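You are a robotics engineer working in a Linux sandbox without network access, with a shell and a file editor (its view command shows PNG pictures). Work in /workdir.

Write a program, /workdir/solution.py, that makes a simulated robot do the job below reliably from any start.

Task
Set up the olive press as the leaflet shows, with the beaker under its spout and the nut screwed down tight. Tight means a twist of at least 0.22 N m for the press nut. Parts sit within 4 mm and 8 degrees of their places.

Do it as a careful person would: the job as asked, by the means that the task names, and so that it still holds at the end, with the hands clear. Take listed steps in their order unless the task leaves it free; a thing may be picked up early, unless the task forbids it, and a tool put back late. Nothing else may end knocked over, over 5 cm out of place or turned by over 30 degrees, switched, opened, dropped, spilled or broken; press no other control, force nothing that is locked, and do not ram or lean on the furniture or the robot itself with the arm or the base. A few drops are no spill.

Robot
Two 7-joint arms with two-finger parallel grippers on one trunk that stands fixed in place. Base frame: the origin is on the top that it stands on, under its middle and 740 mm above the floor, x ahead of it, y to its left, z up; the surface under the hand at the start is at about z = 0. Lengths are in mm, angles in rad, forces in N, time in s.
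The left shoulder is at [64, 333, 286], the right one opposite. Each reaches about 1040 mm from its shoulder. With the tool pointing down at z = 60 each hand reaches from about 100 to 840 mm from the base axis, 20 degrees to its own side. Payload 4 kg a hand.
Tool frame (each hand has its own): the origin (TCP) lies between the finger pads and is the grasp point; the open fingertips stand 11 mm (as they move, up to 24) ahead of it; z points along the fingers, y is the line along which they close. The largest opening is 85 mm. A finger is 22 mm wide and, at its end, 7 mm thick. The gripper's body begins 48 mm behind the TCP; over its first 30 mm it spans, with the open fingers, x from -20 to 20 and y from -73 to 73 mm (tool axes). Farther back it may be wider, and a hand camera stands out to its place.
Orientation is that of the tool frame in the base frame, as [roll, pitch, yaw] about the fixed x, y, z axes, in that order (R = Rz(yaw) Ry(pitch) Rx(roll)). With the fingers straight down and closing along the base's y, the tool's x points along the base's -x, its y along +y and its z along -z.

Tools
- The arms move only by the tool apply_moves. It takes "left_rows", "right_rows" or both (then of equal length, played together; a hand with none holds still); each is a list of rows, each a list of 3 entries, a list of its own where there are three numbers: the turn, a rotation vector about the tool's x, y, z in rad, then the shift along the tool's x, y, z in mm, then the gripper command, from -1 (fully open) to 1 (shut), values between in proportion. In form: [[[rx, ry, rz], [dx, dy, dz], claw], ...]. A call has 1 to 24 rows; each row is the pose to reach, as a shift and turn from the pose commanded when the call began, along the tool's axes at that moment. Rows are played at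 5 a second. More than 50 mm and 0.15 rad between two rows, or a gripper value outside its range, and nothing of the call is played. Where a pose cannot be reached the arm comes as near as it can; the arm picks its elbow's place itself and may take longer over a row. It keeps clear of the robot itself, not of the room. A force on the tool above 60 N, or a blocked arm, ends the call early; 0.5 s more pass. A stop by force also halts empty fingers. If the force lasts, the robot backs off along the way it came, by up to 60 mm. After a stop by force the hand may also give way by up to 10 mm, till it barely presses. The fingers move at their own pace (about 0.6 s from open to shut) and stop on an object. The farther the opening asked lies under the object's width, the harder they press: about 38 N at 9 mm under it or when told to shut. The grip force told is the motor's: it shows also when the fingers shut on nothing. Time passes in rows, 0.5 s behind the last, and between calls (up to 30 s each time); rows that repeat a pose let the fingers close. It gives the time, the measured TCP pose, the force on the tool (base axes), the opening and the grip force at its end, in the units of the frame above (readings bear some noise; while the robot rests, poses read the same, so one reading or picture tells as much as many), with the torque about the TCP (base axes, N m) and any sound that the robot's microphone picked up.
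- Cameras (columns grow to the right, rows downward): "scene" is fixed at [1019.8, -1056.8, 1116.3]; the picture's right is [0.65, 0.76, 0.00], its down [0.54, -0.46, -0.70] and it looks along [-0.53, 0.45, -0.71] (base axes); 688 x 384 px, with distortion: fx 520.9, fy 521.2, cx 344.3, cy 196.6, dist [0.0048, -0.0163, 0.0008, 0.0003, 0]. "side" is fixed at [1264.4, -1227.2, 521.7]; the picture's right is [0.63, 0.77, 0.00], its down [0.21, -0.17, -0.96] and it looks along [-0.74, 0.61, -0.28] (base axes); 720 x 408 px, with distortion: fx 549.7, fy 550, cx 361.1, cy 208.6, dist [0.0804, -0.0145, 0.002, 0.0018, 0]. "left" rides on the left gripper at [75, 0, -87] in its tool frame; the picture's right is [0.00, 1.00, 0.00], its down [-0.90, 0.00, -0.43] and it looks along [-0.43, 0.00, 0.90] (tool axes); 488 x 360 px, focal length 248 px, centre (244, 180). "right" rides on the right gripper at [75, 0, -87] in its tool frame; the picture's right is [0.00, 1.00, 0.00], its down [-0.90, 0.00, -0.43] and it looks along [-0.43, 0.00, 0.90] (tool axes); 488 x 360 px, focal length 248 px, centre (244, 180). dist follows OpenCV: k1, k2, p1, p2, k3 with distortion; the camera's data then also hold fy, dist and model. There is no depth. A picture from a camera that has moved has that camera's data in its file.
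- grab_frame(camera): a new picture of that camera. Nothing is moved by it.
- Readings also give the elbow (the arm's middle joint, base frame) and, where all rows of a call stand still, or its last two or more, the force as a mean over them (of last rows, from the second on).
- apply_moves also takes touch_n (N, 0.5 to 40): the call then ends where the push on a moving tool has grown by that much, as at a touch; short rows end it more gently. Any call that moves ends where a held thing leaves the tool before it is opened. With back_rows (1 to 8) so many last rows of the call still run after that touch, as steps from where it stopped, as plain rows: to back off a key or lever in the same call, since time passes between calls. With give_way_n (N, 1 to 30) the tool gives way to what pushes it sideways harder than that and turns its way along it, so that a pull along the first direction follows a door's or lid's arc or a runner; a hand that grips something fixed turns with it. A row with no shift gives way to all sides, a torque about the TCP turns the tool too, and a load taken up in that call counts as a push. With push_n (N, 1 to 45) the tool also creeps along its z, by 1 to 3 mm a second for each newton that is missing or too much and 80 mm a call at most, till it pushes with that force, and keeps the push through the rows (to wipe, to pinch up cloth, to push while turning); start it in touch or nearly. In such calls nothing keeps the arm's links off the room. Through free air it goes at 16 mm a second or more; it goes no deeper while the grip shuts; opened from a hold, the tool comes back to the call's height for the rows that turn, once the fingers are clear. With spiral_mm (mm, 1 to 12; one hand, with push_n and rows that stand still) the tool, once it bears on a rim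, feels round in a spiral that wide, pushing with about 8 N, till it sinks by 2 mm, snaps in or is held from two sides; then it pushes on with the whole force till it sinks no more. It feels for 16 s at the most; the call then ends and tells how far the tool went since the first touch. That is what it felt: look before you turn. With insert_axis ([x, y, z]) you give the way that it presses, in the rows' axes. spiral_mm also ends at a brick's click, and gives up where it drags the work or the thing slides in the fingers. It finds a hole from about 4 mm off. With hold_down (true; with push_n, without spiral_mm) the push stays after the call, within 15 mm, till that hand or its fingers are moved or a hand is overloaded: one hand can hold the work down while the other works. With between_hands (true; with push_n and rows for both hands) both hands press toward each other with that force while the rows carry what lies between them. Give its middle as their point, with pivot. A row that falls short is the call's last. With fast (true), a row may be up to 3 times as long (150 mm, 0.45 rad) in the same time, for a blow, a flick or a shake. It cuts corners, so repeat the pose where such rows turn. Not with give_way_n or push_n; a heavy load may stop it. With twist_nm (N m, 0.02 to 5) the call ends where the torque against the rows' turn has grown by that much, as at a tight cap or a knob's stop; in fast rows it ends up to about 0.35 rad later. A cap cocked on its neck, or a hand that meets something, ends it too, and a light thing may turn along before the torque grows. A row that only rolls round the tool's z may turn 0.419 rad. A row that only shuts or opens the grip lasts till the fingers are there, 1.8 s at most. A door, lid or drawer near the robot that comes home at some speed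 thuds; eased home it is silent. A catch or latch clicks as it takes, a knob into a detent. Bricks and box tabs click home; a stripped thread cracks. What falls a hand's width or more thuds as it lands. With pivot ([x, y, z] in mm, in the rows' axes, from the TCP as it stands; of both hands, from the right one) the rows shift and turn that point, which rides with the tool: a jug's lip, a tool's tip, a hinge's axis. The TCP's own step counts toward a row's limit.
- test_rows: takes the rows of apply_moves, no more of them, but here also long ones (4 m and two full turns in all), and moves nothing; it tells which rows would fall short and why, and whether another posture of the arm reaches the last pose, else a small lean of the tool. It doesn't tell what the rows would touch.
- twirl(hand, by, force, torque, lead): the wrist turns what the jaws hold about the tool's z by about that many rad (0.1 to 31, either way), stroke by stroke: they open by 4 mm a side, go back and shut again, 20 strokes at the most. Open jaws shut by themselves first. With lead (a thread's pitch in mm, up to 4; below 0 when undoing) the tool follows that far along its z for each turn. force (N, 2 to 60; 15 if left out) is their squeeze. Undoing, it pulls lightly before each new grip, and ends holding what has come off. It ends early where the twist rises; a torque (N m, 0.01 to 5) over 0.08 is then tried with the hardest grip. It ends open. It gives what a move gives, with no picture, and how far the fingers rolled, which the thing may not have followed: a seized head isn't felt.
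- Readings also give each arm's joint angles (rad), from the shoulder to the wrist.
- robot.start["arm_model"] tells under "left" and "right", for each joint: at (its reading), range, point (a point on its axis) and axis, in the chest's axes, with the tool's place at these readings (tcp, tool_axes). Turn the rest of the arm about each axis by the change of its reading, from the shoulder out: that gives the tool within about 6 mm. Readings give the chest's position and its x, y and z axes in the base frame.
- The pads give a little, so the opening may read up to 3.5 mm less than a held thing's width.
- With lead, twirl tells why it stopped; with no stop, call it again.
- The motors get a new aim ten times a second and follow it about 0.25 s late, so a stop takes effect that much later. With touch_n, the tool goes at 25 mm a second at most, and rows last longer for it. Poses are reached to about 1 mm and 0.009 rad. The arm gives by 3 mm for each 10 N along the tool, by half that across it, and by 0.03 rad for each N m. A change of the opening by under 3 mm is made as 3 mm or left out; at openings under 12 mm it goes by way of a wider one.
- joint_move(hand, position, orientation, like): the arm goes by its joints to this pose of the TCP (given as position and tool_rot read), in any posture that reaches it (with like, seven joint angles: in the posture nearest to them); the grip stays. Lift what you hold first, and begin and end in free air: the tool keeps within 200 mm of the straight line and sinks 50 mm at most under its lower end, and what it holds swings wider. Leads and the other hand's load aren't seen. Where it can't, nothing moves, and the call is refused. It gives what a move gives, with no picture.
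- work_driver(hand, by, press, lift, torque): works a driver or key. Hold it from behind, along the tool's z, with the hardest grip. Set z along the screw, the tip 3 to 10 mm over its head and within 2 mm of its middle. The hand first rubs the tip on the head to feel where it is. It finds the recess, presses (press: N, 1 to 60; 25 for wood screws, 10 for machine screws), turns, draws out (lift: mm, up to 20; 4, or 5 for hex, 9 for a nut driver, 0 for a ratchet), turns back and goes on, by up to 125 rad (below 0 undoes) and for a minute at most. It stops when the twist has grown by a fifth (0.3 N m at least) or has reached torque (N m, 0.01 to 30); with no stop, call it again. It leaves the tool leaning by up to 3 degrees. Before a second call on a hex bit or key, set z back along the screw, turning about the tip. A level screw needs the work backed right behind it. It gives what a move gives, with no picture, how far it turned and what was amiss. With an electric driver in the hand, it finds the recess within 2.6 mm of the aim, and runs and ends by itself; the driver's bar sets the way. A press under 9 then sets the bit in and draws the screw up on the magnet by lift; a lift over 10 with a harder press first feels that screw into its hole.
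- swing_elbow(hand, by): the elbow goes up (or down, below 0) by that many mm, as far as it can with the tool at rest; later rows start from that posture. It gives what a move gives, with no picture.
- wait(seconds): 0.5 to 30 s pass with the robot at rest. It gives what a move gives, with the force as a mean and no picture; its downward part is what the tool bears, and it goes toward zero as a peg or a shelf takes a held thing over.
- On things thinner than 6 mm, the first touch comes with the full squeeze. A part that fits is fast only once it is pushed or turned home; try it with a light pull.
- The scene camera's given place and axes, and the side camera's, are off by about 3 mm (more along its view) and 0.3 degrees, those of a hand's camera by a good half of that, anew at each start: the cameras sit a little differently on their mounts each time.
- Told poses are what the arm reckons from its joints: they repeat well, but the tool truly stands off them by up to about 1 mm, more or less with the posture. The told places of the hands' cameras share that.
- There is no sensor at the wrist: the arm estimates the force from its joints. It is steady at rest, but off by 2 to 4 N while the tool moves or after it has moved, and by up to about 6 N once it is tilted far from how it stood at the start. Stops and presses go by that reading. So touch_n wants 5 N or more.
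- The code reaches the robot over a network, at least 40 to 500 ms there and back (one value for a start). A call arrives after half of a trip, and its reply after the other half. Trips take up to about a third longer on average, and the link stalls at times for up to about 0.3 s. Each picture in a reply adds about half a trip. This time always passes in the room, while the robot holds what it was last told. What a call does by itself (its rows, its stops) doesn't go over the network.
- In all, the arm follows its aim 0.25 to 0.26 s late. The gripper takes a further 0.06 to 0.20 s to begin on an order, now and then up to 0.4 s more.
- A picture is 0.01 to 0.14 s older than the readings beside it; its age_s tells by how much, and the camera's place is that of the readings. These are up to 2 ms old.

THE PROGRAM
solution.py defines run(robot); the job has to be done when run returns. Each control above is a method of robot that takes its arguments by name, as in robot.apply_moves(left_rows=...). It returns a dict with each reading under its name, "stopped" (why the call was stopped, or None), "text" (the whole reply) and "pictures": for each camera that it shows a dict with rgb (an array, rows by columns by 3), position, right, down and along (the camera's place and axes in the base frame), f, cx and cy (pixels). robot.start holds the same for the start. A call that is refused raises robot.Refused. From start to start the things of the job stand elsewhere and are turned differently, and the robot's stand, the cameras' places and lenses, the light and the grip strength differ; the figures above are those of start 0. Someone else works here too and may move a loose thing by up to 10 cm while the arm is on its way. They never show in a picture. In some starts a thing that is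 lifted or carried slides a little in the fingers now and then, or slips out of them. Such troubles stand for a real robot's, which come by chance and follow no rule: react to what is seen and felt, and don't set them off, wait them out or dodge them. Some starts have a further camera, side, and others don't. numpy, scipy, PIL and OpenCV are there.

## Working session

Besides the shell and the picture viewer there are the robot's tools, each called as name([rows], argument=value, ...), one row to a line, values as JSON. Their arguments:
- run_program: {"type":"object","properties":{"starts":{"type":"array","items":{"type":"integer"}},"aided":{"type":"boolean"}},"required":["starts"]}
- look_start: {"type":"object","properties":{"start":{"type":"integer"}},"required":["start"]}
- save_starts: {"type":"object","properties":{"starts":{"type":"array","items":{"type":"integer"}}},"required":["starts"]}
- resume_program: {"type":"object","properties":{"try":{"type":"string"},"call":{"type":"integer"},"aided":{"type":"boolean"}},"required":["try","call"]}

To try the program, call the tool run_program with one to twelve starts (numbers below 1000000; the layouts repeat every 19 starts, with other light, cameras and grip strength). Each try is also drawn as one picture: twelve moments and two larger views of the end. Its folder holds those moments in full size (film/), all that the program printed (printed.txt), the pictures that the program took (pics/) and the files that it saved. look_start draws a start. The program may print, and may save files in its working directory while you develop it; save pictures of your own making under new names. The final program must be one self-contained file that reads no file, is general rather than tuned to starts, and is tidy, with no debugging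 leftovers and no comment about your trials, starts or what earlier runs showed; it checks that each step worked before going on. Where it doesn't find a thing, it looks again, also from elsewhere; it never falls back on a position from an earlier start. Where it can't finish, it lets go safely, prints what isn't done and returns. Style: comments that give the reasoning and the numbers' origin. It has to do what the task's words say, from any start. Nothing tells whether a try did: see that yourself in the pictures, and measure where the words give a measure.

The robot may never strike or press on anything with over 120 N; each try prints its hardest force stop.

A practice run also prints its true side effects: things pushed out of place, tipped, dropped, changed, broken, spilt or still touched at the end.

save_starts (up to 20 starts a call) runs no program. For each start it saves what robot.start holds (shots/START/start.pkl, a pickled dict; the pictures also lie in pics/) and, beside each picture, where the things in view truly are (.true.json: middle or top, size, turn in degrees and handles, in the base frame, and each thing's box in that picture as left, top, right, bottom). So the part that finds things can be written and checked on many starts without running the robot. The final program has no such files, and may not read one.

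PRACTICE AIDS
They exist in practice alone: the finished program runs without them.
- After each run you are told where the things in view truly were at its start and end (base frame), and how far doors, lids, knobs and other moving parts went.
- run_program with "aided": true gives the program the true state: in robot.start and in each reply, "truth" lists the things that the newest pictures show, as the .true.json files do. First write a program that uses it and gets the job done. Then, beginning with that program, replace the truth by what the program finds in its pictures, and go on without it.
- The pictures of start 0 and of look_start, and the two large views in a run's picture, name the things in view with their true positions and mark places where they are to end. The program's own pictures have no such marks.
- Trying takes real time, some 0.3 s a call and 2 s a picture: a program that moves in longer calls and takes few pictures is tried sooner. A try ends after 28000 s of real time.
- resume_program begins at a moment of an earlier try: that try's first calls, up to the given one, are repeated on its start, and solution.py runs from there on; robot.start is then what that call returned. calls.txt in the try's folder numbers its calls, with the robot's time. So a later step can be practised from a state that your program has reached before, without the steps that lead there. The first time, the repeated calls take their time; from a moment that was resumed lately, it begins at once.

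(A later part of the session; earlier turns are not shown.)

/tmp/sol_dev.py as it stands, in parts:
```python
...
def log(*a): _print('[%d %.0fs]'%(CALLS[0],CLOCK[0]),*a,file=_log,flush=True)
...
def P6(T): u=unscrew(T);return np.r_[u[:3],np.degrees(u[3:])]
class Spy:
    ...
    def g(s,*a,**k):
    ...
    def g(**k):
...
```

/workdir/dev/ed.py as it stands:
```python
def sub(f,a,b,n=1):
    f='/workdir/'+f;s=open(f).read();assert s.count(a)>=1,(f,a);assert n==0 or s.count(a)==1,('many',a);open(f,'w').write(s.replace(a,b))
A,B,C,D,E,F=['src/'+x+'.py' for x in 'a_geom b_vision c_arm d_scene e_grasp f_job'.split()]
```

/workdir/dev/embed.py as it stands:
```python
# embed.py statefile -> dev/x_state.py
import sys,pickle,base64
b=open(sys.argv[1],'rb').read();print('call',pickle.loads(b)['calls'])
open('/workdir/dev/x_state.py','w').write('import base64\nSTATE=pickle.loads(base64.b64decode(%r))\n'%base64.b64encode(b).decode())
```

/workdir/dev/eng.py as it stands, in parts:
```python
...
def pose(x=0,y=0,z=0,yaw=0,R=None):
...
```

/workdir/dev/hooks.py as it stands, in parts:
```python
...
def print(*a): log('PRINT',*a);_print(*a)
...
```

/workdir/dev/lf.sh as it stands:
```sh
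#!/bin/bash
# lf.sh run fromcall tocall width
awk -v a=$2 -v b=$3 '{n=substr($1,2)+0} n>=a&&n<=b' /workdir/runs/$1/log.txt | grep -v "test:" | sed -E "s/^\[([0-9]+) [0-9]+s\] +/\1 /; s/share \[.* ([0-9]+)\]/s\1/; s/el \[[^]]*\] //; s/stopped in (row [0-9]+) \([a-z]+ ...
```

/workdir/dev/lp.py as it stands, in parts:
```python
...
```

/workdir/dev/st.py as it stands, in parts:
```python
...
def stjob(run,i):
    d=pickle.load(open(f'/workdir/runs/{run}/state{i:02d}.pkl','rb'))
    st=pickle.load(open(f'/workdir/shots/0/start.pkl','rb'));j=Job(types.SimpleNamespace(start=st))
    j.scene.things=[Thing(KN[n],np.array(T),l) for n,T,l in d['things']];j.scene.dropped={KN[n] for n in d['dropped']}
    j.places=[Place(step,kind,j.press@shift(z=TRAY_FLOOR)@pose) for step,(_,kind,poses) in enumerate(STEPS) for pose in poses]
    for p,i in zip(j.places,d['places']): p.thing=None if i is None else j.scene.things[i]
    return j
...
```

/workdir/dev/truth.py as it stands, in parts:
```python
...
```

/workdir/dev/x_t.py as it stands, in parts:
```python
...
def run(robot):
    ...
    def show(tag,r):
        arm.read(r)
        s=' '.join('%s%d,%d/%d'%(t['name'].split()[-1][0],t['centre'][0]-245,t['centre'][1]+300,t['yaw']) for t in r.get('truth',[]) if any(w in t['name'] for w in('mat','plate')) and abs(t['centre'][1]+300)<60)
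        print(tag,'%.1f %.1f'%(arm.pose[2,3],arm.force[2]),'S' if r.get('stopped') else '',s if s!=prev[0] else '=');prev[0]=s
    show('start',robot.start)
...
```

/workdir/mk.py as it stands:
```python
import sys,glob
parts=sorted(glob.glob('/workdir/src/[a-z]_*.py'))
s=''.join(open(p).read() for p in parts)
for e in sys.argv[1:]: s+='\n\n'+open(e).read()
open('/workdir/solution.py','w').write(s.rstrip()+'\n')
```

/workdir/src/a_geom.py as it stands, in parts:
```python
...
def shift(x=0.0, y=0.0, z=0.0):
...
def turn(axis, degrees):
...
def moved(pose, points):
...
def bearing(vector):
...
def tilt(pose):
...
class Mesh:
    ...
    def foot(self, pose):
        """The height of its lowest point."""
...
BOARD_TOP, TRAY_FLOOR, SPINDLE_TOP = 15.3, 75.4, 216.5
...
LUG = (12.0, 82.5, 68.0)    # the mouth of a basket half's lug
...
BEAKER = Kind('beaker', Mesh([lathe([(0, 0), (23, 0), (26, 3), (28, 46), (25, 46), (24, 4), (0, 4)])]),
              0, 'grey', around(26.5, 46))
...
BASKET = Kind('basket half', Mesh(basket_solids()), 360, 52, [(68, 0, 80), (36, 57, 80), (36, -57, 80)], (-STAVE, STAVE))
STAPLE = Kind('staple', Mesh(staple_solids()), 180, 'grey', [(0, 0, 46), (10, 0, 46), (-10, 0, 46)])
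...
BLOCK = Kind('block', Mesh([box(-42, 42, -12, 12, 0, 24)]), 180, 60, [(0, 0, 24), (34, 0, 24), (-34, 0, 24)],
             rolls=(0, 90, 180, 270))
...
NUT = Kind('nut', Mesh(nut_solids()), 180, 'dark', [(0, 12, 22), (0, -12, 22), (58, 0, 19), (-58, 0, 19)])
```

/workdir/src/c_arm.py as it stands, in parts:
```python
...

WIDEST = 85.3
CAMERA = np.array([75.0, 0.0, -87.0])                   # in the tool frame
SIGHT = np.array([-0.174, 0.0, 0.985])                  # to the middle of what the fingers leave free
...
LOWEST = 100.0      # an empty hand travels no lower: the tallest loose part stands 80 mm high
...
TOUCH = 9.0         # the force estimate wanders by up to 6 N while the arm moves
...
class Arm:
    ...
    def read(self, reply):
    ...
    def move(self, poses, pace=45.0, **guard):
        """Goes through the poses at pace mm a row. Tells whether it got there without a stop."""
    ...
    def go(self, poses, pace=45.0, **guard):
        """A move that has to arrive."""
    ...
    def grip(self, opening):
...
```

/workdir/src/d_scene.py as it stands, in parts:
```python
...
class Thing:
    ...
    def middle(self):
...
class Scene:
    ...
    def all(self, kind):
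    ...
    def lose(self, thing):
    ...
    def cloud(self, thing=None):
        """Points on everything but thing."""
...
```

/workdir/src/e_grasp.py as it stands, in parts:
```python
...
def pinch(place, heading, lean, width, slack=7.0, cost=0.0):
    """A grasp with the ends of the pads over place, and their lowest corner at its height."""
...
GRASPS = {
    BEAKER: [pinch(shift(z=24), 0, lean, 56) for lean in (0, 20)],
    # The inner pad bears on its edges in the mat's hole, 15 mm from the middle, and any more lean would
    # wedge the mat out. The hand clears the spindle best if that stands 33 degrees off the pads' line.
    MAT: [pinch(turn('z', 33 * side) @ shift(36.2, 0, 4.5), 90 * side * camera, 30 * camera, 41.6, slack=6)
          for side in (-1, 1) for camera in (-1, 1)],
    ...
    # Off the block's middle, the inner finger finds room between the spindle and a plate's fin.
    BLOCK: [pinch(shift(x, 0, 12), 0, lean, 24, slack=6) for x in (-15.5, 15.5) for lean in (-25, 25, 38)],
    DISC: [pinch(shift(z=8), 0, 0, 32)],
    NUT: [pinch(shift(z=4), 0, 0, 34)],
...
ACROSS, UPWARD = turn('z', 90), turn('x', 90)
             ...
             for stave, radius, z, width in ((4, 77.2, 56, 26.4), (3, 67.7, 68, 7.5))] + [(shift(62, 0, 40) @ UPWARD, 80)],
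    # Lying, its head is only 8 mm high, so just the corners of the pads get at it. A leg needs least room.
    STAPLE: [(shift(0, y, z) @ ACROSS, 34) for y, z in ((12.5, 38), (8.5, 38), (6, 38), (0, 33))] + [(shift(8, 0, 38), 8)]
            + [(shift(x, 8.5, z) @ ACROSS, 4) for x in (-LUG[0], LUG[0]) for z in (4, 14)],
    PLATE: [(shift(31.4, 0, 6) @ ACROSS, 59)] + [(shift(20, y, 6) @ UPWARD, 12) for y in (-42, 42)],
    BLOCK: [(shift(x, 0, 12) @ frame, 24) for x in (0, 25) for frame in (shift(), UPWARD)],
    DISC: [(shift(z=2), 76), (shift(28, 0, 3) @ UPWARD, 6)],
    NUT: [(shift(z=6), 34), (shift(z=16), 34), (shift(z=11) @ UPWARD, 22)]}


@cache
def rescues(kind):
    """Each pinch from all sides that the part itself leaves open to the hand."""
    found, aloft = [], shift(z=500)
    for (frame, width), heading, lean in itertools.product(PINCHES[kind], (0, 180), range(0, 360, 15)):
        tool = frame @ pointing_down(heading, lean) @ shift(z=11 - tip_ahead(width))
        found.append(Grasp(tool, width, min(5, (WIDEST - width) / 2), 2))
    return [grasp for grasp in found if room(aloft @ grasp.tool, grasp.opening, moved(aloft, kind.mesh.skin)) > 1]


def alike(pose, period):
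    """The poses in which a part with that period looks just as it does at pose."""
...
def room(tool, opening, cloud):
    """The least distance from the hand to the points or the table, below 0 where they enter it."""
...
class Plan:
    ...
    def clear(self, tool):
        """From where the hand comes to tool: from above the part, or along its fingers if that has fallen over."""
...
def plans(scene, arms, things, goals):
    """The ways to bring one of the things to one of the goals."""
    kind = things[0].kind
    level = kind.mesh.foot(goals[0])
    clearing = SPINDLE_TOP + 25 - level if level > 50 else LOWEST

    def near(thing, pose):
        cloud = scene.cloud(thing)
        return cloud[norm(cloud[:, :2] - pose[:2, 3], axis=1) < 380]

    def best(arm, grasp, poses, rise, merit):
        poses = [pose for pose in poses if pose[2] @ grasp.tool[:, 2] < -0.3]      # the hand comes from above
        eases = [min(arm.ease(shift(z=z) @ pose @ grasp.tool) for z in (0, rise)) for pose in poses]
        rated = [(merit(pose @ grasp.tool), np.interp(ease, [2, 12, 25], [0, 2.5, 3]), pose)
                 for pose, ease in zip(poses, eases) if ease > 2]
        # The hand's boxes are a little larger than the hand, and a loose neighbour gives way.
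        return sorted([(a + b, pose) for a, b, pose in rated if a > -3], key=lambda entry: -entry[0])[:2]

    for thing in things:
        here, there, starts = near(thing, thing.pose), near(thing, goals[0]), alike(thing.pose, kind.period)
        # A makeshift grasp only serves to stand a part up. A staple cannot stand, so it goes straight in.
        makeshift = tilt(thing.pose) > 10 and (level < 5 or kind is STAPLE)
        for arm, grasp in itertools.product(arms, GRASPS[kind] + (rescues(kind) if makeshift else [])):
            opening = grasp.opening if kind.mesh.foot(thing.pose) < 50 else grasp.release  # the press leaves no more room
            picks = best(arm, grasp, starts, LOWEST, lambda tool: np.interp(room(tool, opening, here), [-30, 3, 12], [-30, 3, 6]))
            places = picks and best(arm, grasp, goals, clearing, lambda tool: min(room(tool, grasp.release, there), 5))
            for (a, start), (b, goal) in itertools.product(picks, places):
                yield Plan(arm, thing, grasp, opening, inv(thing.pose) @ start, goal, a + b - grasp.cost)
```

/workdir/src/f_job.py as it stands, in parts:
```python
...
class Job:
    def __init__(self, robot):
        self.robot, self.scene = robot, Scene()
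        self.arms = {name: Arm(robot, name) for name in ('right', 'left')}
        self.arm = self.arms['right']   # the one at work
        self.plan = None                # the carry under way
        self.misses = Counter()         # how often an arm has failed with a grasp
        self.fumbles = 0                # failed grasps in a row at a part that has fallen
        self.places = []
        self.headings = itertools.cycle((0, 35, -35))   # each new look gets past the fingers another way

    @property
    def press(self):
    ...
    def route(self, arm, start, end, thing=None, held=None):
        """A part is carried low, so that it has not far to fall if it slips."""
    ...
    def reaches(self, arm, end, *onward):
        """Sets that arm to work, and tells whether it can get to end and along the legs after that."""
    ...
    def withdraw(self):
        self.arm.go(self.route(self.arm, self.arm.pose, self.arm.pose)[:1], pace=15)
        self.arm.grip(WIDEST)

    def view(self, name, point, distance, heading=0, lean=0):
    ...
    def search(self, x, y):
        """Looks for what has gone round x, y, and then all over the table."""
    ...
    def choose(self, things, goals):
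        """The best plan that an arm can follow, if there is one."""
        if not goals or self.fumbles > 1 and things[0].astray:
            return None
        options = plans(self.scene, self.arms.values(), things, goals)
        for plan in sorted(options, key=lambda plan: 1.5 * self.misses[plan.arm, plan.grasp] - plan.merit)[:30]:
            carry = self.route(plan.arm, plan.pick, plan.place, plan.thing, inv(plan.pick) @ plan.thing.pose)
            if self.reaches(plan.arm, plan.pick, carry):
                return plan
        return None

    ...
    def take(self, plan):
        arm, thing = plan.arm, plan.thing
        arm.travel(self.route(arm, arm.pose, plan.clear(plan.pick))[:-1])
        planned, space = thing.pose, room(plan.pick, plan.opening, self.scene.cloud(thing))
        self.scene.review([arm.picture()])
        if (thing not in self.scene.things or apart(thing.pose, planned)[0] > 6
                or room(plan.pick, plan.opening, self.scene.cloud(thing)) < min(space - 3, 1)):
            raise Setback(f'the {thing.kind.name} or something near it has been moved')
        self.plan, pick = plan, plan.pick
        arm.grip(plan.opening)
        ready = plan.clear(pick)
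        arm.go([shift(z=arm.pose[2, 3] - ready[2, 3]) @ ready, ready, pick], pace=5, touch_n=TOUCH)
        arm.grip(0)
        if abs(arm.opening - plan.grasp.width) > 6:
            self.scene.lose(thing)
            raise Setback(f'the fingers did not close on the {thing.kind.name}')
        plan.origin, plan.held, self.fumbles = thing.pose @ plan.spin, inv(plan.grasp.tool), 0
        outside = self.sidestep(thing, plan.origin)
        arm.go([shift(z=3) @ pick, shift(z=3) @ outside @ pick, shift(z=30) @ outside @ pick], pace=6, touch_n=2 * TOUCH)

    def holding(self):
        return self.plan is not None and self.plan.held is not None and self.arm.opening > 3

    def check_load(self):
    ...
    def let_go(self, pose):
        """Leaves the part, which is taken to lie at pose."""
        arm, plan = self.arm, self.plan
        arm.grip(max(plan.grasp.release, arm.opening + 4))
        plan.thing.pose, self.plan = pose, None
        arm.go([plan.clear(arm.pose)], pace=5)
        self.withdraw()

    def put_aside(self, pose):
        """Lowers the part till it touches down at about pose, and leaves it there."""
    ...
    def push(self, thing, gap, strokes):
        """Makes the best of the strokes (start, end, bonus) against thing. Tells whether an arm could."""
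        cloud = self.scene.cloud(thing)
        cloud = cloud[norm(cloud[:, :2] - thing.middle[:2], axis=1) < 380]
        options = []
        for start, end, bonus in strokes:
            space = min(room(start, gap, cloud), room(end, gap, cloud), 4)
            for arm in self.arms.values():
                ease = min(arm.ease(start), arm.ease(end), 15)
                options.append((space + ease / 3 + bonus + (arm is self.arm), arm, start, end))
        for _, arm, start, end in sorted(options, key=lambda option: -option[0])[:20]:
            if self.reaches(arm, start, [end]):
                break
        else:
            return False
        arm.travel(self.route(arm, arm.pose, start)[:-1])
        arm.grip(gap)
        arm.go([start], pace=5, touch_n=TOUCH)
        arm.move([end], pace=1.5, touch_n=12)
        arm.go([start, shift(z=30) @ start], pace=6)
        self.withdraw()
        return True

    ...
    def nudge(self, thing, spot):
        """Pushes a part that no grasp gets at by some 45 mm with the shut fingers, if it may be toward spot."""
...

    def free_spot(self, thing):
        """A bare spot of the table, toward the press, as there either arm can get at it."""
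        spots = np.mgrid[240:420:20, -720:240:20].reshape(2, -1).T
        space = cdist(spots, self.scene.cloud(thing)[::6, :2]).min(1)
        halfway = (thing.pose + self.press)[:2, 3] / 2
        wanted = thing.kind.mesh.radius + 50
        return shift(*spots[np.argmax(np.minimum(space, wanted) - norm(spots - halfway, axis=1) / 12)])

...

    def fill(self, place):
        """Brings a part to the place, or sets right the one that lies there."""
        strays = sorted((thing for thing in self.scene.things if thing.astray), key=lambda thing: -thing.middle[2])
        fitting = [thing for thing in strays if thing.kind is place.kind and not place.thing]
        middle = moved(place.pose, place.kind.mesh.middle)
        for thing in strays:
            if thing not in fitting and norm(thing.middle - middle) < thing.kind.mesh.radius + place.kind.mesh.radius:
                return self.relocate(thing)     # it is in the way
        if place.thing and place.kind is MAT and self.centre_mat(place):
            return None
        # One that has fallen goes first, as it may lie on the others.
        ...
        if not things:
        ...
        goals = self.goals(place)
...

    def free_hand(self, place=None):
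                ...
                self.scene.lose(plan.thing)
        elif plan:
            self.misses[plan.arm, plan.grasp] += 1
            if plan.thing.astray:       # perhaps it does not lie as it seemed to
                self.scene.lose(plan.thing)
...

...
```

```bash
cd /workdir; export OMP_NUM_THREADS=1 PYTHONPATH=$PYTHONPATH:dev; cat > /tmp/e.py <<'E'
from ed import *
sub(E,'''    # Lying, its head is only 8 mm high, so just the corners of the pads get at it. A leg needs least room.
    STAPLE: [(shift(0, y, z) @ ACROSS, 34) for y, z in ((12.5, 38), (8.5, 38), (6, 38), (0, 33))] + [(shift(8, 0, 38), 8)]
            + [(shift(x, 8.5, z) @ ACROSS, 4) for x in (-LUG[0], LUG[0]) for z in (4, 14)],
''','''    # Lying, its head is only 8 mm high, so just the corners of the pads get at it.
    STAPLE: [(shift(0, y, z) @ ACROSS, 34) for y, z in ((12.5, 38), (6, 38), (0, 33))] + [(shift(8, 0, 38), 8)],
''')
sub(E,'''(shift(z=11) @ UPWARD, 22)]}

''','''(shift(z=11) @ UPWARD, 22)]}
# Inside the basket there is mostly room for no more than a pinch at one leg of a lying staple.
BY_A_LEG = [pinch(shift(x, -2.3, z) @ inv(UPWARD), heading, lean, 4, slack=5, cost=5)
            for x in (-12, 12) for z in (8, 15) for heading in (-90, 90) for lean in range(-36, 37, 12)]

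''')
sub(E,'''    found, aloft = [], shift(z=500)
''','''    found, aloft = BY_A_LEG.copy() if kind is STAPLE else [], shift(z=500)
''')
sub(E,'''    BLOCK: [pinch(shift(x, 0, 12), 0, lean, 24, slack=6) for x in (-15.5, 15.5) for lean in (-25, 25, 38)],
''','''    # Where the block has come to lie too close to these, it is taken by the 4 mm that stand above the fin.
    BLOCK: [pinch(shift(x, 0, 12), 0, lean, 24, slack=6) for x in (-15.5, 15.5) for lean in (-25, 25, 38)]
           + [pinch(shift(x, 0, 20.6), 0, lean, 24, cost=6) for x in (-32, 32) for lean in (-6, 6)],
''')
sub(E,'''            picks = best(arm, grasp, starts, LOWEST, lambda tool: np.interp(room(tool, opening, here), [-30, 3, 12], [-30, 3, 6]))
''','''            depths = (0,) if grasp in GRASPS[kind] else (0, -45)
            picks = best(arm, grasp, starts, LOWEST, lambda tool: np.interp(
                min(room(tool @ shift(z=z), opening, here) for z in depths), [-30, 3, 12], [-30, 3, 6]))
''')
sub(F,'''        self.arm.go(self.route(self.arm, self.arm.pose, self.arm.pose)[:1], pace=15)
        self.arm.grip(WIDEST)
''','''        arm = self.arm
        above = self.route(arm, arm.pose, arm.pose)[0]
        if not arm.move([above], pace=15):      # close to the robot, the arm may not be let straight up
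            arm.go([shift(15) @ above], pace=5, touch_n=2 * TOUCH)
        arm.grip(WIDEST)
''')
sub(F,'''        arm.go([plan.clear(arm.pose)], pace=5)
        self.withdraw()
''','''        arm.move([plan.clear(arm.pose)], pace=5)
        self.withdraw()
''')
sub(F,'''            if self.reaches(plan.arm, plan.pick, carry):
''','''            if self.reaches(plan.arm, plan.pick, [shift(-4) @ pose for pose in carry]):     # 4 mm to spare from the robot
''')
sub(F,'''        if abs(arm.opening - plan.grasp.width) > 6:
''','''        if arm.opening < EMPTY or abs(arm.opening - plan.grasp.width) > 6:
''')
sub(F,'''self.arm.opening > 3
''','''self.arm.opening > EMPTY
''')
sub(C,'''WIDEST = 85.3
''','''WIDEST, EMPTY = 85.3, 1.5   # the opening reads about 0 on nothing, and about 4 on the thinnest thing held
''')
sub(F,'''            space = min(room(start, gap, cloud), room(end, gap, cloud), 4)
            for arm in self.arms.values():
                ease = min(arm.ease(start), arm.ease(end), 15)
                options.append((space + ease / 3 + bonus + (arm is self.arm), arm, start, end))
''','''            space = min(room(start, gap, cloud), room(end, gap, cloud), 4)
            for arm in self.arms.values() if space > -1 else []:
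                ease = min(arm.ease(start), arm.ease(end), 15)
                options.append((space + ease / 3 + bonus + (arm is self.arm), arm, start, end))
''')
sub(F,'''        self.fumbles = 0
        self.push(thing, 0, strokes)
''','''        self.fumbles = 0
        if points[:, 2].min() < TRAY_FLOOR / 2:     # up in the press it would shove what has been built
            self.push(thing, 0, strokes)
''')
a=open('/workdir/'+F).read()
old=a[a.index('    def free_spot(self, thing):'):a.index('    def fill(self, place):')]
new='''    def free_spots(self, thing):
        """Three bare spots of the table, toward the press, as there either arm can get at them."""
        spots = np.mgrid[240:420:20, -720:240:20].reshape(2, -1).T
        space = cdist(spots, self.scene.cloud()[::6, :2]).min(1)
        halfway = (thing.pose + self.press)[:2, 3] / 2
        merits = np.minimum(space, thing.kind.mesh.radius + 50) - norm(spots - halfway, axis=1) / 12
        for _ in range(3):
            best = spots[np.argmax(merits)]
            merits[norm(spots - best, axis=1) < 90] = -np.inf
            yield shift(*best)

    def layings(self, thing, spots, goals):
        """Sets of poses at which a part may be let go on the table, the most useful ones first."""
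        kind = thing.kind
        rest = UPWARD if kind is STAPLE else shift()    # a staple is laid flat

        def laid(spot, *attitudes):
            centred = [shift(*-moved(attitude, kind.mesh.middle)) @ attitude for attitude in attitudes]
            return [goal @ shift(z=-kind.mesh.foot(pose)) @ pose for goal in alike(spot, 30) for pose in centred]

        for spot in spots:
            yield [pose for pose in laid(spot, rest)
                   if not goals or any(plans(self.scene, self.arms.values(), [Thing(kind, pose)], goals))]
        # The hand turns a part by some 120 degrees at most. Let go on its edge, a flat part topples the
        # rest of the way, while a tall one that stands on its head has to be laid on its side first.
        for angle in (15, 30, 90) if kind in (BEAKER, BASKET) else (15, 30, 45, 60, 75):
            yield laid(spots[0], *(turn('y', angle) @ turn('z', spin) @ rest for spin in (0, 90, 180, 270)))
        yield laid(spots[0], thing.pose)

    def relocate(self, thing, goals=None):
        """Stands a part up on a bare spot, turned so that it can go on to the goals, or else just moves it."""
        spots = list(self.free_spots(thing))
        plan = next(filter(None, (self.choose([thing], poses) for poses in self.layings(thing, spots, goals))), None)
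        if plan:
            self.take(plan)
            self.put_aside(plan.goal)
        else:
            self.nudge(thing, spots[0])
        self.scene.lose(thing)
        self.search(*thing.middle[:2])

'''
sub(F,old,new)
E
python3 /tmp/e.py; python3 mk.py; cat > /tmp/a.py <<'E'
from st import *
import re,time
L=open('runs/028_start72/log.txt').read()
st=[(int(a),int(b)) for a,b in re.findall(r'\[(\d+) \d+s\] STATE (\d+)',L)]
s=[s for c,s in st if c>=528][0]
j=stjob('028_start72',s);sc=j.scene
t=[t for t in sc.all(STAPLE) if t.astray][0];print(P6(t.pose),t.middle,len(rescues(STAPLE)),sum(g.width==4 for g in rescues(STAPLE)))
rng=np.random.default_rng(0)
def chk():
    goals=next(j.layings(t,list(j.free_spots(t)),None))
    t0=time.time();pls=list(plans(sc,j.arms.values(),[t],goals));c=sc.cloud(t)
    r=[(round(float(room(p.pick,p.opening,c)),1),p.grasp.width,round(180-tilt(p.pick))) for p in sorted(pls,key=lambda p:-p.merit)[:8:2]]
    print(np.round(t.middle-j.press[:3,3]),round(bearing(t.pose[:,2])),len(pls),r,'%.0fs'%(time.time()-t0),flush=True)
chk()
n=0
while n<14:
    a=rng.uniform(0,360);r=rng.uniform(10,55)
    T=j.press@turn('z',a)@shift(r,0,TRAY_FLOOR+46+3.7)@turn('z',rng.uniform(0,360))@UPWARD@shift(*-STAPLE.mesh.middle)
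    p=moved(T,STAPLE.mesh.skin)[:,:2]-j.press[:2,3];d=norm(p,axis=1)
    if d.max()>63.5 or d.min()<7: continue
    t.pose=T;chk();n+=1
E
python3 /tmp/a.py
```

```text
[ 284.3 -332.   126.2   24.4 -118.  -116.8] [ 276.3 -310.6  125.8] 244 52
[ 31. -11. 126.] 110 20 [(0.0, 4, 23), (-0.1, 4, 23), (0.0, 4, 23), (0.0, 4, 23)] 2s
[-14. -17. 125.] 154 4 [(-0.3, 4, 24), (-2.5, 4, 36)] 2s
[ -9.  28. 125.] 28 6 [(-0.5, 34, 15), (-2.8, 34, 30), (-2.3, 4, 36)] 3s
[-20. -18. 125.] 131 20 [(-0.2, 4, 24), (-1.2, 4, 24), (-1.4, 4, 36), (-0.4, 4, 12)] 3s
[ -6. -33. 125.] -79 36 [(0.7, 4, 36), (0.2, 4, 24), (-0.0, 4, 24), (0.2, 4, 24)] 2s
[ 30.  24. 125.] -78 20 [(0.4, 4, 12), (0.4, 4, 12), (-0.3, 4, 24), (-0.3, 4, 24)] 3s
[-34.  17. 125.] 61 0 [] 2s
[ 29. -10. 125.] 164 32 [(1.9, 34, 15), (0.9, 34, 30), (-0.3, 4, 12), (-0.3, 4, 24)] 3s
[-34.   1. 125.] 12 10 [(0.4, 34, 45), (0.1, 4, 12), (-1.8, 4, 12), (-1.8, 4, 12)] 3s
[ 14. -28. 125.] -70 52 [(-0.7, 34, 0), (-0.7, 34, 0), (0.8, 4, 12), (0.8, 4, 12)] 2s
[-29.  -7. 125.] 79 0 [] 2s
[  2. -33. 125.] 157 12 [(0.2, 4, 12), (-0.2, 4, 24), (-0.3, 4, 24), (-0.0, 4, 0)] 2s
[-16.  24. 125.] 22 0 [] 3s
[-20.  -8. 125.] -161 0 [] 2s
[ -9.  35. 125.] -147 10 [(0.0, 4, 12), (-0.4, 4, 24), (-0.4, 4, 24), (-0.1, 4, 0)] 2s
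```

```bash
cd /workdir; export OMP_NUM_THREADS=1 PYTHONPATH=$PYTHONPATH:dev; cat > /tmp/a.py <<'E'
from st import *
import re,time
L=open('runs/028_start59/log.txt').read()
st=[(int(a),int(b)) for a,b in re.findall(r'\[(\d+) \d+s\] STATE (\d+)',L)]
s=[s for c,s in st if c>=1030][0]
j=stjob('028_start59',s);sc=j.scene
pl=next(p for p in j.places if not p.filled);t=pl.thing;c=sc.cloud(t)
for p in sorted(plans(sc,j.arms.values(),[t],j.goals(pl)),key=lambda p:-p.merit)[:10]:
    print(p.arm.name,GRASPS[BLOCK].index(p.grasp),'%.1f'%p.merit,'%.1f %.1f'%(room(p.pick,p.opening,c),room(p.place,p.grasp.release,c)))
j=stjob('028_start60',27);t=j.scene.all(NUT)[0];G=j.goals(j.places[-1]);sp=list(j.free_spots(t));print([s[:2,3] for s in sp])
for poses in list(j.layings(t,sp,G))[:3]: print(len(poses),poses and len(list(plans(j.scene,j.arms.values(),[t],poses))))
E
python3 /tmp/a.py; python3 dev/t_plan.py 0 3 7 | tr '|' '\n' | grep -i "block\|NOPLAN"
```

```text
right 3 6.5 -1.2 2.1
right 8 -0.9 -0.3 -0.5
right 6 -2.0 0.0 0.9
right 9 -2.7 -0.3 0.8
[array([400.,   0.]), array([300.,  60.]), array([240., 140.])]
12 4
12 4
12 0
 block:r n74 l-25 r20/2.1 e30/43 
 block:r n14 l-25 r20/2.1 e48/42 
 block:l n34 l25 r12/2.9 e30/20 
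 block:r n16 l-25 r6/3.6 e31/30 
 block:r n89 l-25 r20/2.1 e40/43 
 block:r n23 l-25 r20/2.1 e30/42 
 block:r n70 l-25 r20/2.9 e46/18 
 block:r n35 l-25 r20/3.6 e39/30 
 block:r n90 l-25 r20/2.1 e31/43 
 block:r n24 l-25 r14/2.1 e47/42 
 block:r n68 l-25 r12/2.9 e46/18 
 block:r n36 l-25 r20/3.6 e44/30 
```

```bash
cd /workdir; export OMP_NUM_THREADS=1 PYTHONPATH=$PYTHONPATH:dev; cat > /tmp/e.py <<'E'
from ed import *
sub(E,"24, cost=6)","24, cost=3)")
sub(F,'''        elif plan:
            self.misses[plan.arm, plan.grasp] += 1
''','''        elif plan:
            self.misses[plan.arm, plan.grasp] += 2
''')
sub(F,'''        """Three bare spots of the table, toward the press, as there either arm can get at them."""
        spots = np.mgrid[240:420:20, -720:240:20].reshape(2, -1).T
        space = cdist(spots, self.scene.cloud()[::6, :2]).min(1)
        halfway = (thing.pose + self.press)[:2, 3] / 2
        merits = np.minimum(space, thing.kind.mesh.radius + 50) - norm(spots - halfway, axis=1) / 12
''','''        """Three bare spots of the table: toward the press, where both arms reach, but rather not beyond it."""
        spots = np.mgrid[240:420:20, -720:240:20].reshape(2, -1).T
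        space = cdist(spots, self.scene.cloud(thing if thing.astray else None)[::6, :2]).min(1)
        halfway = (thing.pose + self.press)[:2, 3] / 2
        beyond = (spots[:, 1] > self.press[1, 3]) != (thing.middle[1] > self.press[1, 3])
        merits = np.minimum(space, thing.kind.mesh.radius + 50) - norm(spots - halfway, axis=1) / 12 - 25 * beyond
''')
E
python3 /tmp/e.py; grep -n "STATE" runs/028_start72/log.txt | sed -n 8,14p; grep -n "STATE\|DROP\|identify" runs/028_start54/log.txt | head -30;  grep "STATE" runs/028_start59/log.txt | sed -n 16,24p
```

```text
41:[390 613s] STATE 7
50:[432 707s] STATE 8
57:[463 771s] STATE 9
68:[528 891s] STATE 10
85:[737 1293s] STATE 11
93:[769 1339s] STATE 12
108:[972 1692s] STATE 13
3:[112 171s] STATE 0
9:[148 271s] STATE 1
15:[187 340s] STATE 2
17:[198 359s] STATE 3
19:[212 387s] DROP mat at [ 425.1 -510.4   39.1] 1 of 9 w 0.0
24:[251 443s] STATE 4
30:[292 514s] STATE 5
32:[303 532s] STATE 6
38:[336 599s] STATE 7
45:[385 701s] STATE 8
47:[407 750s] DROP staple at [ 270.7 -242.8  175.2] 20 of 23 w 0.0
56:[469 875s]   identify staple 3 [ 260. -272.  128.] (array([ 259., -273.,  125.]), 'tilt', 91) best shares [86 86 79 74]
57:[469 875s] STATE 9
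62:[528 1039s]   identify staple 3 [ 286. -292.  128.] (array([ 286., -291.,  118.]), 'tilt', 73) best shares [85 84 83 78]
71:[563 1106s] STATE 10
78:[621 1212s] STATE 11
84:[663 1291s] STATE 12
90:[707 1373s] STATE 13
96:[749 1450s] STATE 14
102:[792 1530s] STATE 15
108:[837 1620s] STATE 16
114:[880 1704s] STATE 17
120:[922 1781s] STATE 18
126:[967 1869s] STATE 19
133:[1010 1951s] STATE 20
139:[1052 2029s] STATE 21
146:[1096 2111s] STATE 22
[868 1398s] STATE 15
[898 1451s] STATE 16
[924 1492s] STATE 17
[966 1553s] STATE 18
[1036 1648s] STATE 19
[1084 1709s] STATE 20
[1132 1772s] STATE 21
[1178 1828s] STATE 22
[1223 1884s] STATE 23
```

```bash
cd /workdir; cat > dev/res.sh <<'E'
#!/bin/bash
# res.sh run stateNo lastStep [extra files]: dev build that resumes at that state and stops after that step
python3 dev/embed.py runs/$1/state$(printf %02d $2).pkl
cat >> dev/x_state.py <<X
_restore=restore
def restore(j,d):
    _restore(j,d);j.places=[p for p in j.places if p.step<=$3]
if $3<9: Job.tighten=lambda j,n:None
X
shift 3; python3 mk.py dev/hooks.py "$@" dev/x_state.py
E
chmod +x dev/res.sh; dev/res.sh 028_start72 10 4
```

```text
call 528
```

resume_program(try="028_start72", call=528)

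```text
start 72: the program ran to its end; ended at 1159 s after 160 calls; force stops 0; side effects: none; picture: runs/030_start72/film.png
truly, at the start (base frame, mm): oil beaker middle [207.0, -715.0, 23.0], turned 86.0 degrees; filled press mat middle [407.0, -479.0, 12.0], turned 89.0 degrees; filled press mat middle [426.0, -648.0, 12.0], turned 103.0 degrees; basket half middle [173.0, -522.0, 40.0], turned 71.0 degrees; basket staple middle [286.0, -550.0, 37.0], turned 90.0 degrees; half plate middle [446.0, -115.0, 16.0], turned 86.0 degrees; basket half middle [162.0, -79.0, 40.0], turned 60.0 degrees; basket staple middle [285.0, -494.0, 37.0], turned 90.0 degrees; half plate middle [420.0, 58.0, 16.0], turned 101.0 degrees; press block middle [301.0, -152.0, 12.0], turned 79.0 degrees; press block middle [318.0, -80.0, 12.0], turned 99.0 degrees; press block middle [299.0, -20.0, 12.0], turned 90.0 degrees; press block middle [294.0, 84.0, 12.0], turned 91.0 degrees; thrust disc middle [301.0, -645.0, 9.0], turned 89.0 degrees; press nut middle [168.0, 134.0, 11.0], turned 150.0 degrees; staple rest middle [285.0, -522.0, 20.0], turned 90.0 degrees
truly, at the end (base frame, mm): oil beaker middle [375.0, -300.0, 39.0], turned 86.0 degrees; filled press mat middle [247.0, -299.0, 87.0], turned 104.0 degrees; filled press mat middle [245.0, -300.0, 110.0], turned 60.0 degrees; basket half middle [282.0, -300.0, 115.0], turned -90.0 degrees; basket staple middle [244.0, -219.0, 140.0], turned -90.0 degrees; half plate middle [446.0, -115.0, 16.0], turned 86.0 degrees; basket half middle [207.0, -301.0, 115.0], turned 90.0 degrees; basket staple middle [245.0, -382.0, 140.0], turned 91.0 degrees; half plate middle [420.0, 58.0, 16.0], turned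 101.0 degrees; press block middle [301.0, -152.0, 12.0], turned 79.0 degrees; press block middle [318.0, -80.0, 12.0], turned 99.0 degrees; press block middle [299.0, -20.0, 12.0], turned 90.0 degrees; press block middle [294.0, 84.0, 12.0], turned 91.0 degrees; thrust disc middle [301.0, -645.0, 9.0], turned 89.0 degrees; press nut middle [168.0, 134.0, 11.0], turned 150.0 degrees; staple rest middle [285.0, -522.0, 20.0], turned 90.0 degrees
The press is set up and its nut is tight.
```

```bash
cd /workdir; dev/lf.sh 030_start72 0 3000 200; dev/res.sh 028_start54 9 4
```

```text
529 plan staple FALLEN tilt91 w4 -> tilt89 to [411. -520.] right at [284.3 -332. 126.2] lean -66 room 0.0/3.9 ease 17/42
566 review 3 {'lacks': ['staple']}
566 suspects staple 3 [[401, -500, 8], [414, -158, 17], [257, -528, 22], [437, -362, 22], [391, -419, 16], [353, -422, 26]]
587 identify staple 3 [401. -500. 8.] (array([400., -500., 7.]), 'tilt', 96) best shares [90 90 88 87]
589 STATE 11
595 plan staple FALLEN tilt95 w34 -> tilt0 left at [411.4 -519.4 8.9] lean -60 room 6.0/1.7 ease 9/21
608 held [2.5 -0. -0.2 0.8 -4.3 -0.6] s93 w 34.0
614 held [2.2 0.2 -0.3 0.8 -4.5 -0.8] s92 w 34.0
617 held [2.4 0.3 -0.3 0.9 -4.5 -0.8] s93 w 34.0
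642 inspect staple fresh [-0.1 82.3 116.4 2. -0.5 0.1] misfit 1.6 s89 SECOND LOOK
642 STATE 12
643 plan staple right at [285.5 -493.8 14. ] lean -15 room 9.5/2.8 ease 21/16
657 held [0.2 0. 0.1 0.2 0.3 -0.1] s75 w 34.0
660 held [0.2 0.1 -0. -0. -0.2 -0.2] s82 w 34.0
663 held [0.3 -0.1 0. -0.1 0.2 -0. ] s76 w 34.0
670 inspect staple other [-0.1 82.3 116.4 2. -0.5 0.1] misfit 1.6 s76 
670 inspect staple fresh [-0.4 -82.3 117.5 0.1 -0.1 -178.7] misfit 0.5 s95 
670 STATE 13
682 inspect beaker fresh [129.3 0.7 16.5 0.4 1. -0.1] misfit 1.9 s90 SECOND LOOK
682 PRINT The press is set up and its nut is tight.
call 469
```

resume_program(try="028_start54", call=469)

```text
start 54: the program ran to its end; ended at 4321 s after 1830 calls; force stops 0; side effects: none; picture: runs/031_start54/film.png
truly, at the start (base frame, mm): oil beaker middle [176.0, -724.0, 23.0], turned 92.0 degrees; filled press mat middle [425.0, -510.0, 12.0], turned 105.0 degrees; filled press mat middle [422.0, -683.0, 12.0], turned 118.0 degrees; basket half middle [201.0, -539.0, 40.0], turned 73.0 degrees; basket staple middle [310.0, -504.0, 37.0], turned 96.0 degrees; half plate middle [423.0, -104.0, 16.0], turned 93.0 degrees; basket half middle [134.0, -74.0, 40.0], turned 69.0 degrees; basket staple middle [304.0, -448.0, 37.0], turned 96.0 degrees; half plate middle [434.0, 43.0, 16.0], turned 100.0 degrees; press block middle [299.0, -144.0, 12.0], turned 106.0 degrees; press block middle [308.0, -91.0, 12.0], turned 91.0 degrees; press block middle [292.0, -10.0, 12.0], turned 86.0 degrees; press block middle [320.0, 38.0, 12.0], turned 97.0 degrees; thrust disc middle [282.0, -696.0, 9.0], turned 94.0 degrees; press nut middle [274.0, 106.0, 11.0], turned 171.0 degrees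; staple rest middle [307.0, -476.0, 20.0], turned 96.0 degrees
truly, at the end (base frame, mm): oil beaker middle [374.0, -300.0, 39.0], turned -44.0 degrees; filled press mat middle [246.0, -301.0, 110.0], turned 111.0 degrees; filled press mat middle [246.0, -300.0, 87.0], turned 72.0 degrees; basket half middle [282.0, -299.0, 115.0], turned -90.0 degrees; basket staple middle [266.0, -268.0, 125.0], turned -6.0 degrees; half plate middle [423.0, -104.0, 16.0], turned 93.0 degrees; basket half middle [208.0, -300.0, 115.0], turned 90.0 degrees; basket staple middle [246.0, -216.0, 140.0], turned 92.0 degrees; half plate middle [434.0, 43.0, 16.0], turned 100.0 degrees; press block middle [299.0, -144.0, 12.0], turned 106.0 degrees; press block middle [308.0, -91.0, 12.0], turned 91.0 degrees; press block middle [292.0, -10.0, 12.0], turned 86.0 degrees; press block middle [320.0, 38.0, 12.0], turned 97.0 degrees; thrust disc middle [282.0, -696.0, 9.0], turned 94.0 degrees; press nut middle [274.0, 106.0, 11.0], turned 171.0 degrees
Setback: the right arm did not arrive (stopped in row 18 (right hand): the force on the tool changed by as much as was asked; the commanded pose now lies on the row's line, as far along as the tool got).
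Setback: the right arm did not arrive (stopped in row 7 (right hand): the held thing left the tool; the commanded pose is now the measured one).
Setback: the right arm did not arrive (stopped in row 5 (right hand): the held thing left the tool; the commanded pose is now the measured one).
Setback: no staple is in sight.
Setback: no staple is in sight.
Setback: no staple is in sight.
Setback: no staple is in sight.
Setback: no staple is in sight.
Setback: the left arm did not arrive (None).
Setback: the left arm did not arrive (None).
Stopped: the hand cannot get clear. Not done: staples, half plates, lower blocks, upper blocks, thrust disc, nut, tightening.
The arms are not parked: the left arm did not arrive (None).
```

```bash
cd /workdir; dev/lf.sh 031_start54 0 3000 210 | head -90
```

```text
470 plan staple FALLEN tilt91 w4 -> tilt89 to [369. 180.] right at [263.9 -294.9 125.8] lean -78 room -1.9/3.9 ease 25/29
481 r 18 t9 [255.7 -274.6 158.7] F [-0.6 0.6 -2.4] w 14.0 0.1 STOP row 18 force
481 PRINT Setback: the right arm did not arrive 
498 r 0 {'hand': 'right', 'position': [197.2, -316.7, 322.6], 'like': [0.08973493632490716, -0.4272416037078673, 0.0, 2.124, -0.0027371226993259667, 1.4548680483652332, 0.9005806501446945], 'orientation': [-3.1
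499 r 3 [198.2 -321.2 323.8] F [-0.4 1.2 -1.3] w 85.2 0.1 
500 r 0 {'seconds': 0.5} [198.2 -321.3 323.8] F [-0.5 1.2 -1.4] w 85.2 0.0 
501 inspect basket half fresh [-1.5 0.9 75.4 -0.1 -0.1 -179. ] misfit 3.2 s94 SECOND LOOK
501 inspect basket half other [-0.3 1.2 75.3 -0. 0.2 -0.6] misfit 1.6 s95 SECOND LOOK
523 review 3 {'lacks': ['staple']}
523 suspects staple 3 [[379, -116, 20], [253, -102, 17], [410, -168, 15]]
544 identify staple 3 [379. -116. 20.] False best shares [62 62 60 59]
568 identify staple 3 [253. -102. 17.] False best shares [44 39 36 35]
591 identify staple 3 [410. -168. 15.] False best shares [69 63 62 61]
636 review 7 {'lacks': ['staple']}
636 suspects staple 7 [[389, -123, 17], [395, 42, 17], [16, 277, 22], [385, -431, 22], [245, 88, 24], [373, -304, 55], [284, -126, 23]]
656 identify staple 3 [389. -123. 17.] False best shares [63 63 59 59]
677 identify staple 3 [395. 42. 17.] False best shares [63 62 62 60]
717 identify staple 3 [16. 277. 22.] False best shares [65 62 60 60]
717 STATE 10
729 plan basket half right at [243.5 -299.2 75.4] lean 20 room 9.5/9.0 ease 6/6
734 review 1 {'lacks': ['staple']}
740 held [-0.9 -0.1 -0.1 0. -0.2 0.1] s92 w 9.2
743 held [-1. -0. 0. 0.1 -0.3 0.3] s85 w 9.2
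747 held [-1. -0.1 -0. 0.2 -0.2 0.3] s93 w 9.2
754 inspect basket half fresh [0.2 0.5 75.4 -0.3 -0.1 -179.8] misfit 0.9 s95 
754 inspect basket half other [-0.1 1.4 75.1 0. 0.4 -0.6] misfit 1.8 s94 
754 STATE 11
755 plan staple right at [305. -447.9 14.2] lean -15 room 9.3/2.7 ease 20/26
760 review 1 {'lacks': ['staple']}
764 r 7 t18 [304. -455.2 101.2] F [0.6 -1.2 -2.9] w 0.0 30.7 STOP row 7 held
764 PRINT Setback: the right arm did not arrive 
781 inspect beaker fresh [129.3 -0.6 16.4 -0.1 0.3 0.1] misfit 1.4 s89 SECOND LOOK
797 inspect basket half fresh [0.4 0.2 74.9 -0. -0.4 -179.8] misfit 0.9 s93 SECOND LOOK
811 inspect basket half fresh [-0.5 0.9 75.1 -0.1 0.2 -0.7] misfit 1.6 s90 SECOND LOOK
833 review 3 {'lacks': ['staple']}
833 suspects staple 3 [[266, -230, 46], [275, -480, 16], [270, -271, 110], [396, -417, 15], [142, -375, 24]]
853 identify staple 3 [266. -230. 46.] False best shares []
877 identify staple 3 [275. -480. 16.] False best shares [71 68 66 65]
898 identify staple 3 [270. -271. 110.] (array([259., -273., 125.]), 'tilt', 93) best shares [94 94 92 73]
943 review 7 {'new': [('staple', [304.0, -447.0, 14.0])]}
943 STATE 12
944 plan staple FALLEN tilt93 w4 -> tilt0 right at [263.6 -295.2 126. ] lean -66 room 1.2/0.0 ease 12/26
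956 held [2.2 0.1 -2.6 1.7 -3.2 -2.2] s89 w 4.0
957 r 11 [269.7 -276.3 261. ] F [0.1 0.3 -0.7] w 0.0 31.1 STOP row 5 held
957 PRINT Setback: the right arm did not arrive 
962 inspect beaker fresh [129.2 -0.3 16.3 -0.1 0.3 0.1] misfit 1.2 s98 
962 inspect basket half fresh [0.1 0.5 75.1 0.2 -0.3 -179.8] misfit 1.0 s92 
975 inspect basket half fresh [-0.4 1.4 75.1 -0.1 0.2 -0.8] misfit 2.0 s91 SECOND LOOK
994 review 3 {'lacks': ['staple']}
994 suspects staple 3 [[396, -154, 17], [388, 2, 32], [395, -68, 18], [409, -16, 18], [255, -101, 20], [385, -307, 20], [250, -149, 17]]
1016 identify staple 3 [396. -154. 17.] False best shares [65 62 59 55]
1037 identify staple 3 [388. 2. 32.] False best shares [64 62 60 57]
1059 identify staple 3 [395. -68. 18.] False best shares [60 60 60 57]
1109 review 7 {'lacks': ['staple']}
1109 suspects staple 7 [[393, 49, 16], [378, -430, 15], [274, -481, 16], [397, 14, 19], [264, 24, 17], [251, 86, 16], [287, -126, 22]]
1130 identify staple 3 [393. 49. 16.] False best shares [66 64 62 60]
1154 identify staple 3 [378. -430. 15.] False best shares [62 61 60 59]
1180 identify staple 3 [274. -481. 16.] False best shares [67 67 64 64]
1180 STATE 13
1181 plan staple right at [304.3 -447.2 14.3] lean -15 room 7.4/6.5 ease 19/6
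1187 review 1 {'lacks': ['staple']}
1193 held [-0.1 -0.2 -0.3 0.2 0.5 0.3] s95 w 34.0
1197 held [-0.1 -0.1 -0.2 0. 0.4 0.3] s83 w 34.0
1200 held [-0.2 -0. -0.1 0.1 0.9 0.3] s94 w 34.0
1207 inspect staple fresh [0.7 83.5 117.4 -0.1 -0.2 -178.1] misfit 1.1 s99 
1207 STATE 14
1207 PRINT Setback: no staple is in sight.
1211 inspect staple other [0.8 83.4 117.4 -0. -0.3 -177.9] misfit 1.2 s99 
1227 review 3 {'lacks': ['staple']}
1227 suspects staple 3 [[390, 18, 18], [384, -141, 24], [138, -225, 23], [184, -187, 19], [252, -142, 16], [253, -105, 22]]
1248 identify staple 3 [390. 18. 18.] False best shares [63 62 60 60]
1274 identify staple 3 [384. -141. 24.] False best shares [67 61 61 61]
1296 identify staple 3 [138. -225. 23.] False best shares [75 73 72 72]
1343 review 7 {'lacks': ['staple']}
1343 suspects staple 7 [[392, 55, 18], [22, 278, 18], [386, -103, 16], [395, -428, 17], [244, 89, 23], [293, -122, 23], [374, -303, 47]]
1364 identify staple 3 [392. 55. 18.] False best shares [64 61 60 60]
1402 identify staple 3 [22. 278. 18.] False best shares [69 66 65 62]
1422 identify staple 3 [386. -103. 16.] False best shares [60 57 57 57]
1422 STATE 15
1422 PRINT Setback: no staple is in sight.
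1426 inspect staple other [0.8 83.4 117.4 -0. -0.3 -177.9] misfit 1.2 s50 
1450 review 3 {'lacks': ['staple']}
1450 suspects staple 3 [[233, -185, 26], [393, 32, 19], [382, -186, 16], [395, -142, 17], [322, -186, 15], [376, -283, 54], [286, -131, 27]]
1471 identify staple 3 [233. -185. 26.] False best shares [66 64 62 61]
1492 identify staple 3 [393. 32. 19.] False best shares [64 64 64 62]
1516 identify staple 3 [382. -186. 16.] False best shares [61 60 56 56]
1559 review 7 {'lacks': ['staple']}
1559 suspects staple 7 [[367, -299, 17], [184, -184, 33], [394, 26, 23], [393, 63, 15], [17, 278, 23], [268, -478, 16], [391, -140, 17], [247, 83, 16]]
1577 identify staple 3 [367. -299. 17.] False best shares [70 57 57 56]
1599 identify staple 3 [184. -184. 33.] False best shares [66 61 61 60]
```

```bash
cd /workdir; tail -14 runs/031_start54/log.txt | cut -c1-330; tail -16 runs/031_start54/joints.txt
```

```text
[2268 4282s]   identify staple 3 [315. 119.  16.] False best shares [64 63 62 61]
[2271 4292s] REFUSED joint_move it found no way there; nothing moved
[2273 4294s] REFUSED joint_move it found no way there; nothing moved
[2275 4295s] REFUSED joint_move it found no way there; nothing moved
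[2280 4300s] REFUSED joint_move it found no way there; nothing moved
[2282 4302s] REFUSED joint_move it found no way there; nothing moved
[2287 4307s] REFUSED joint_move it found no way there; nothing moved
[2289 4309s] REFUSED joint_move it found no way there; nothing moved
[2293 4313s] REFUSED joint_move it found no way there; nothing moved
[2295 4315s] REFUSED joint_move it found no way there; nothing moved
[2296 4317s] STATE 20
[2296 4317s] PRINT Setback: the left arm did not arrive (None).
[2296 4317s] PRINT Stopped: the hand cannot get clear. Not done: staples, half plates, lower blocks, upper blocks, thrust disc, nut, tightening.
[2299 4321s] PRINT The arms are not parked: the left arm did not arrive (None).
2270 apply l 4291.6 [285 101 221] [-163   -8  152  116    5   57  -77] [110 297 703]
2272 apply l 4294.0 [275 121 307] [-169    1  152  108   -1   73  -30] [ 45 315 706]
2274 apply l 4295.4 [274 121 306] [-169    1  152  108    0   73  -31] [ 45 315 706]
2276 wait r 4297.0 [ 350 -740  399] [-53  27   4  54  -2  99   1] [ 171 -486  660]
2279 apply l 4300.0 [347  -9 307] [-156  -21  147   84   12   78  -43] [189 254 679]
2281 apply l 4301.8 [374 -78 306] [-149  -31  147   70   17   84  -45] [234 203 648]
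2283 wait r 4303.4 [ 350 -740  399] [-53  27   4  54  -2  99   1] [ 171 -486  660]
2286 apply l 4307.0 [212 -84 306] [-141  -22  139   85   15   78  -47] [169 221 678]
2288 apply l 4308.6 [176 -76 307] [-140  -19  137   89   13   77  -46] [153 231 685]
2290 wait r 4310.2 [ 350 -740  399] [-53  27   4  54  -2  99   1] [ 171 -486  660]
2292 apply l 4313.2 [307  42 346] [-165  -10  143   90    6   81  -26] [124 295 701]
2294 apply l 4315.4 [365 228 385] [-176   -1  169   92    0   88   -5] [ 61 312 707]
2296 apply l 4316.9 [365 257 390] [-177    0  174   92    0   89   -2] [ 56 312 707]
2297 apply l 4318.0 [365 256 390] [-177    0  174   92    0   89   -2] [ 57 312 707]
2298 apply l 4319.0 [365 256 390] [-177    0  174   92    0   89   -2] [ 57 312 707]
2299 apply l 4321.1 [364 258 395] [-176    1  175   91    0   90   -2] [ 55 312 707]
```

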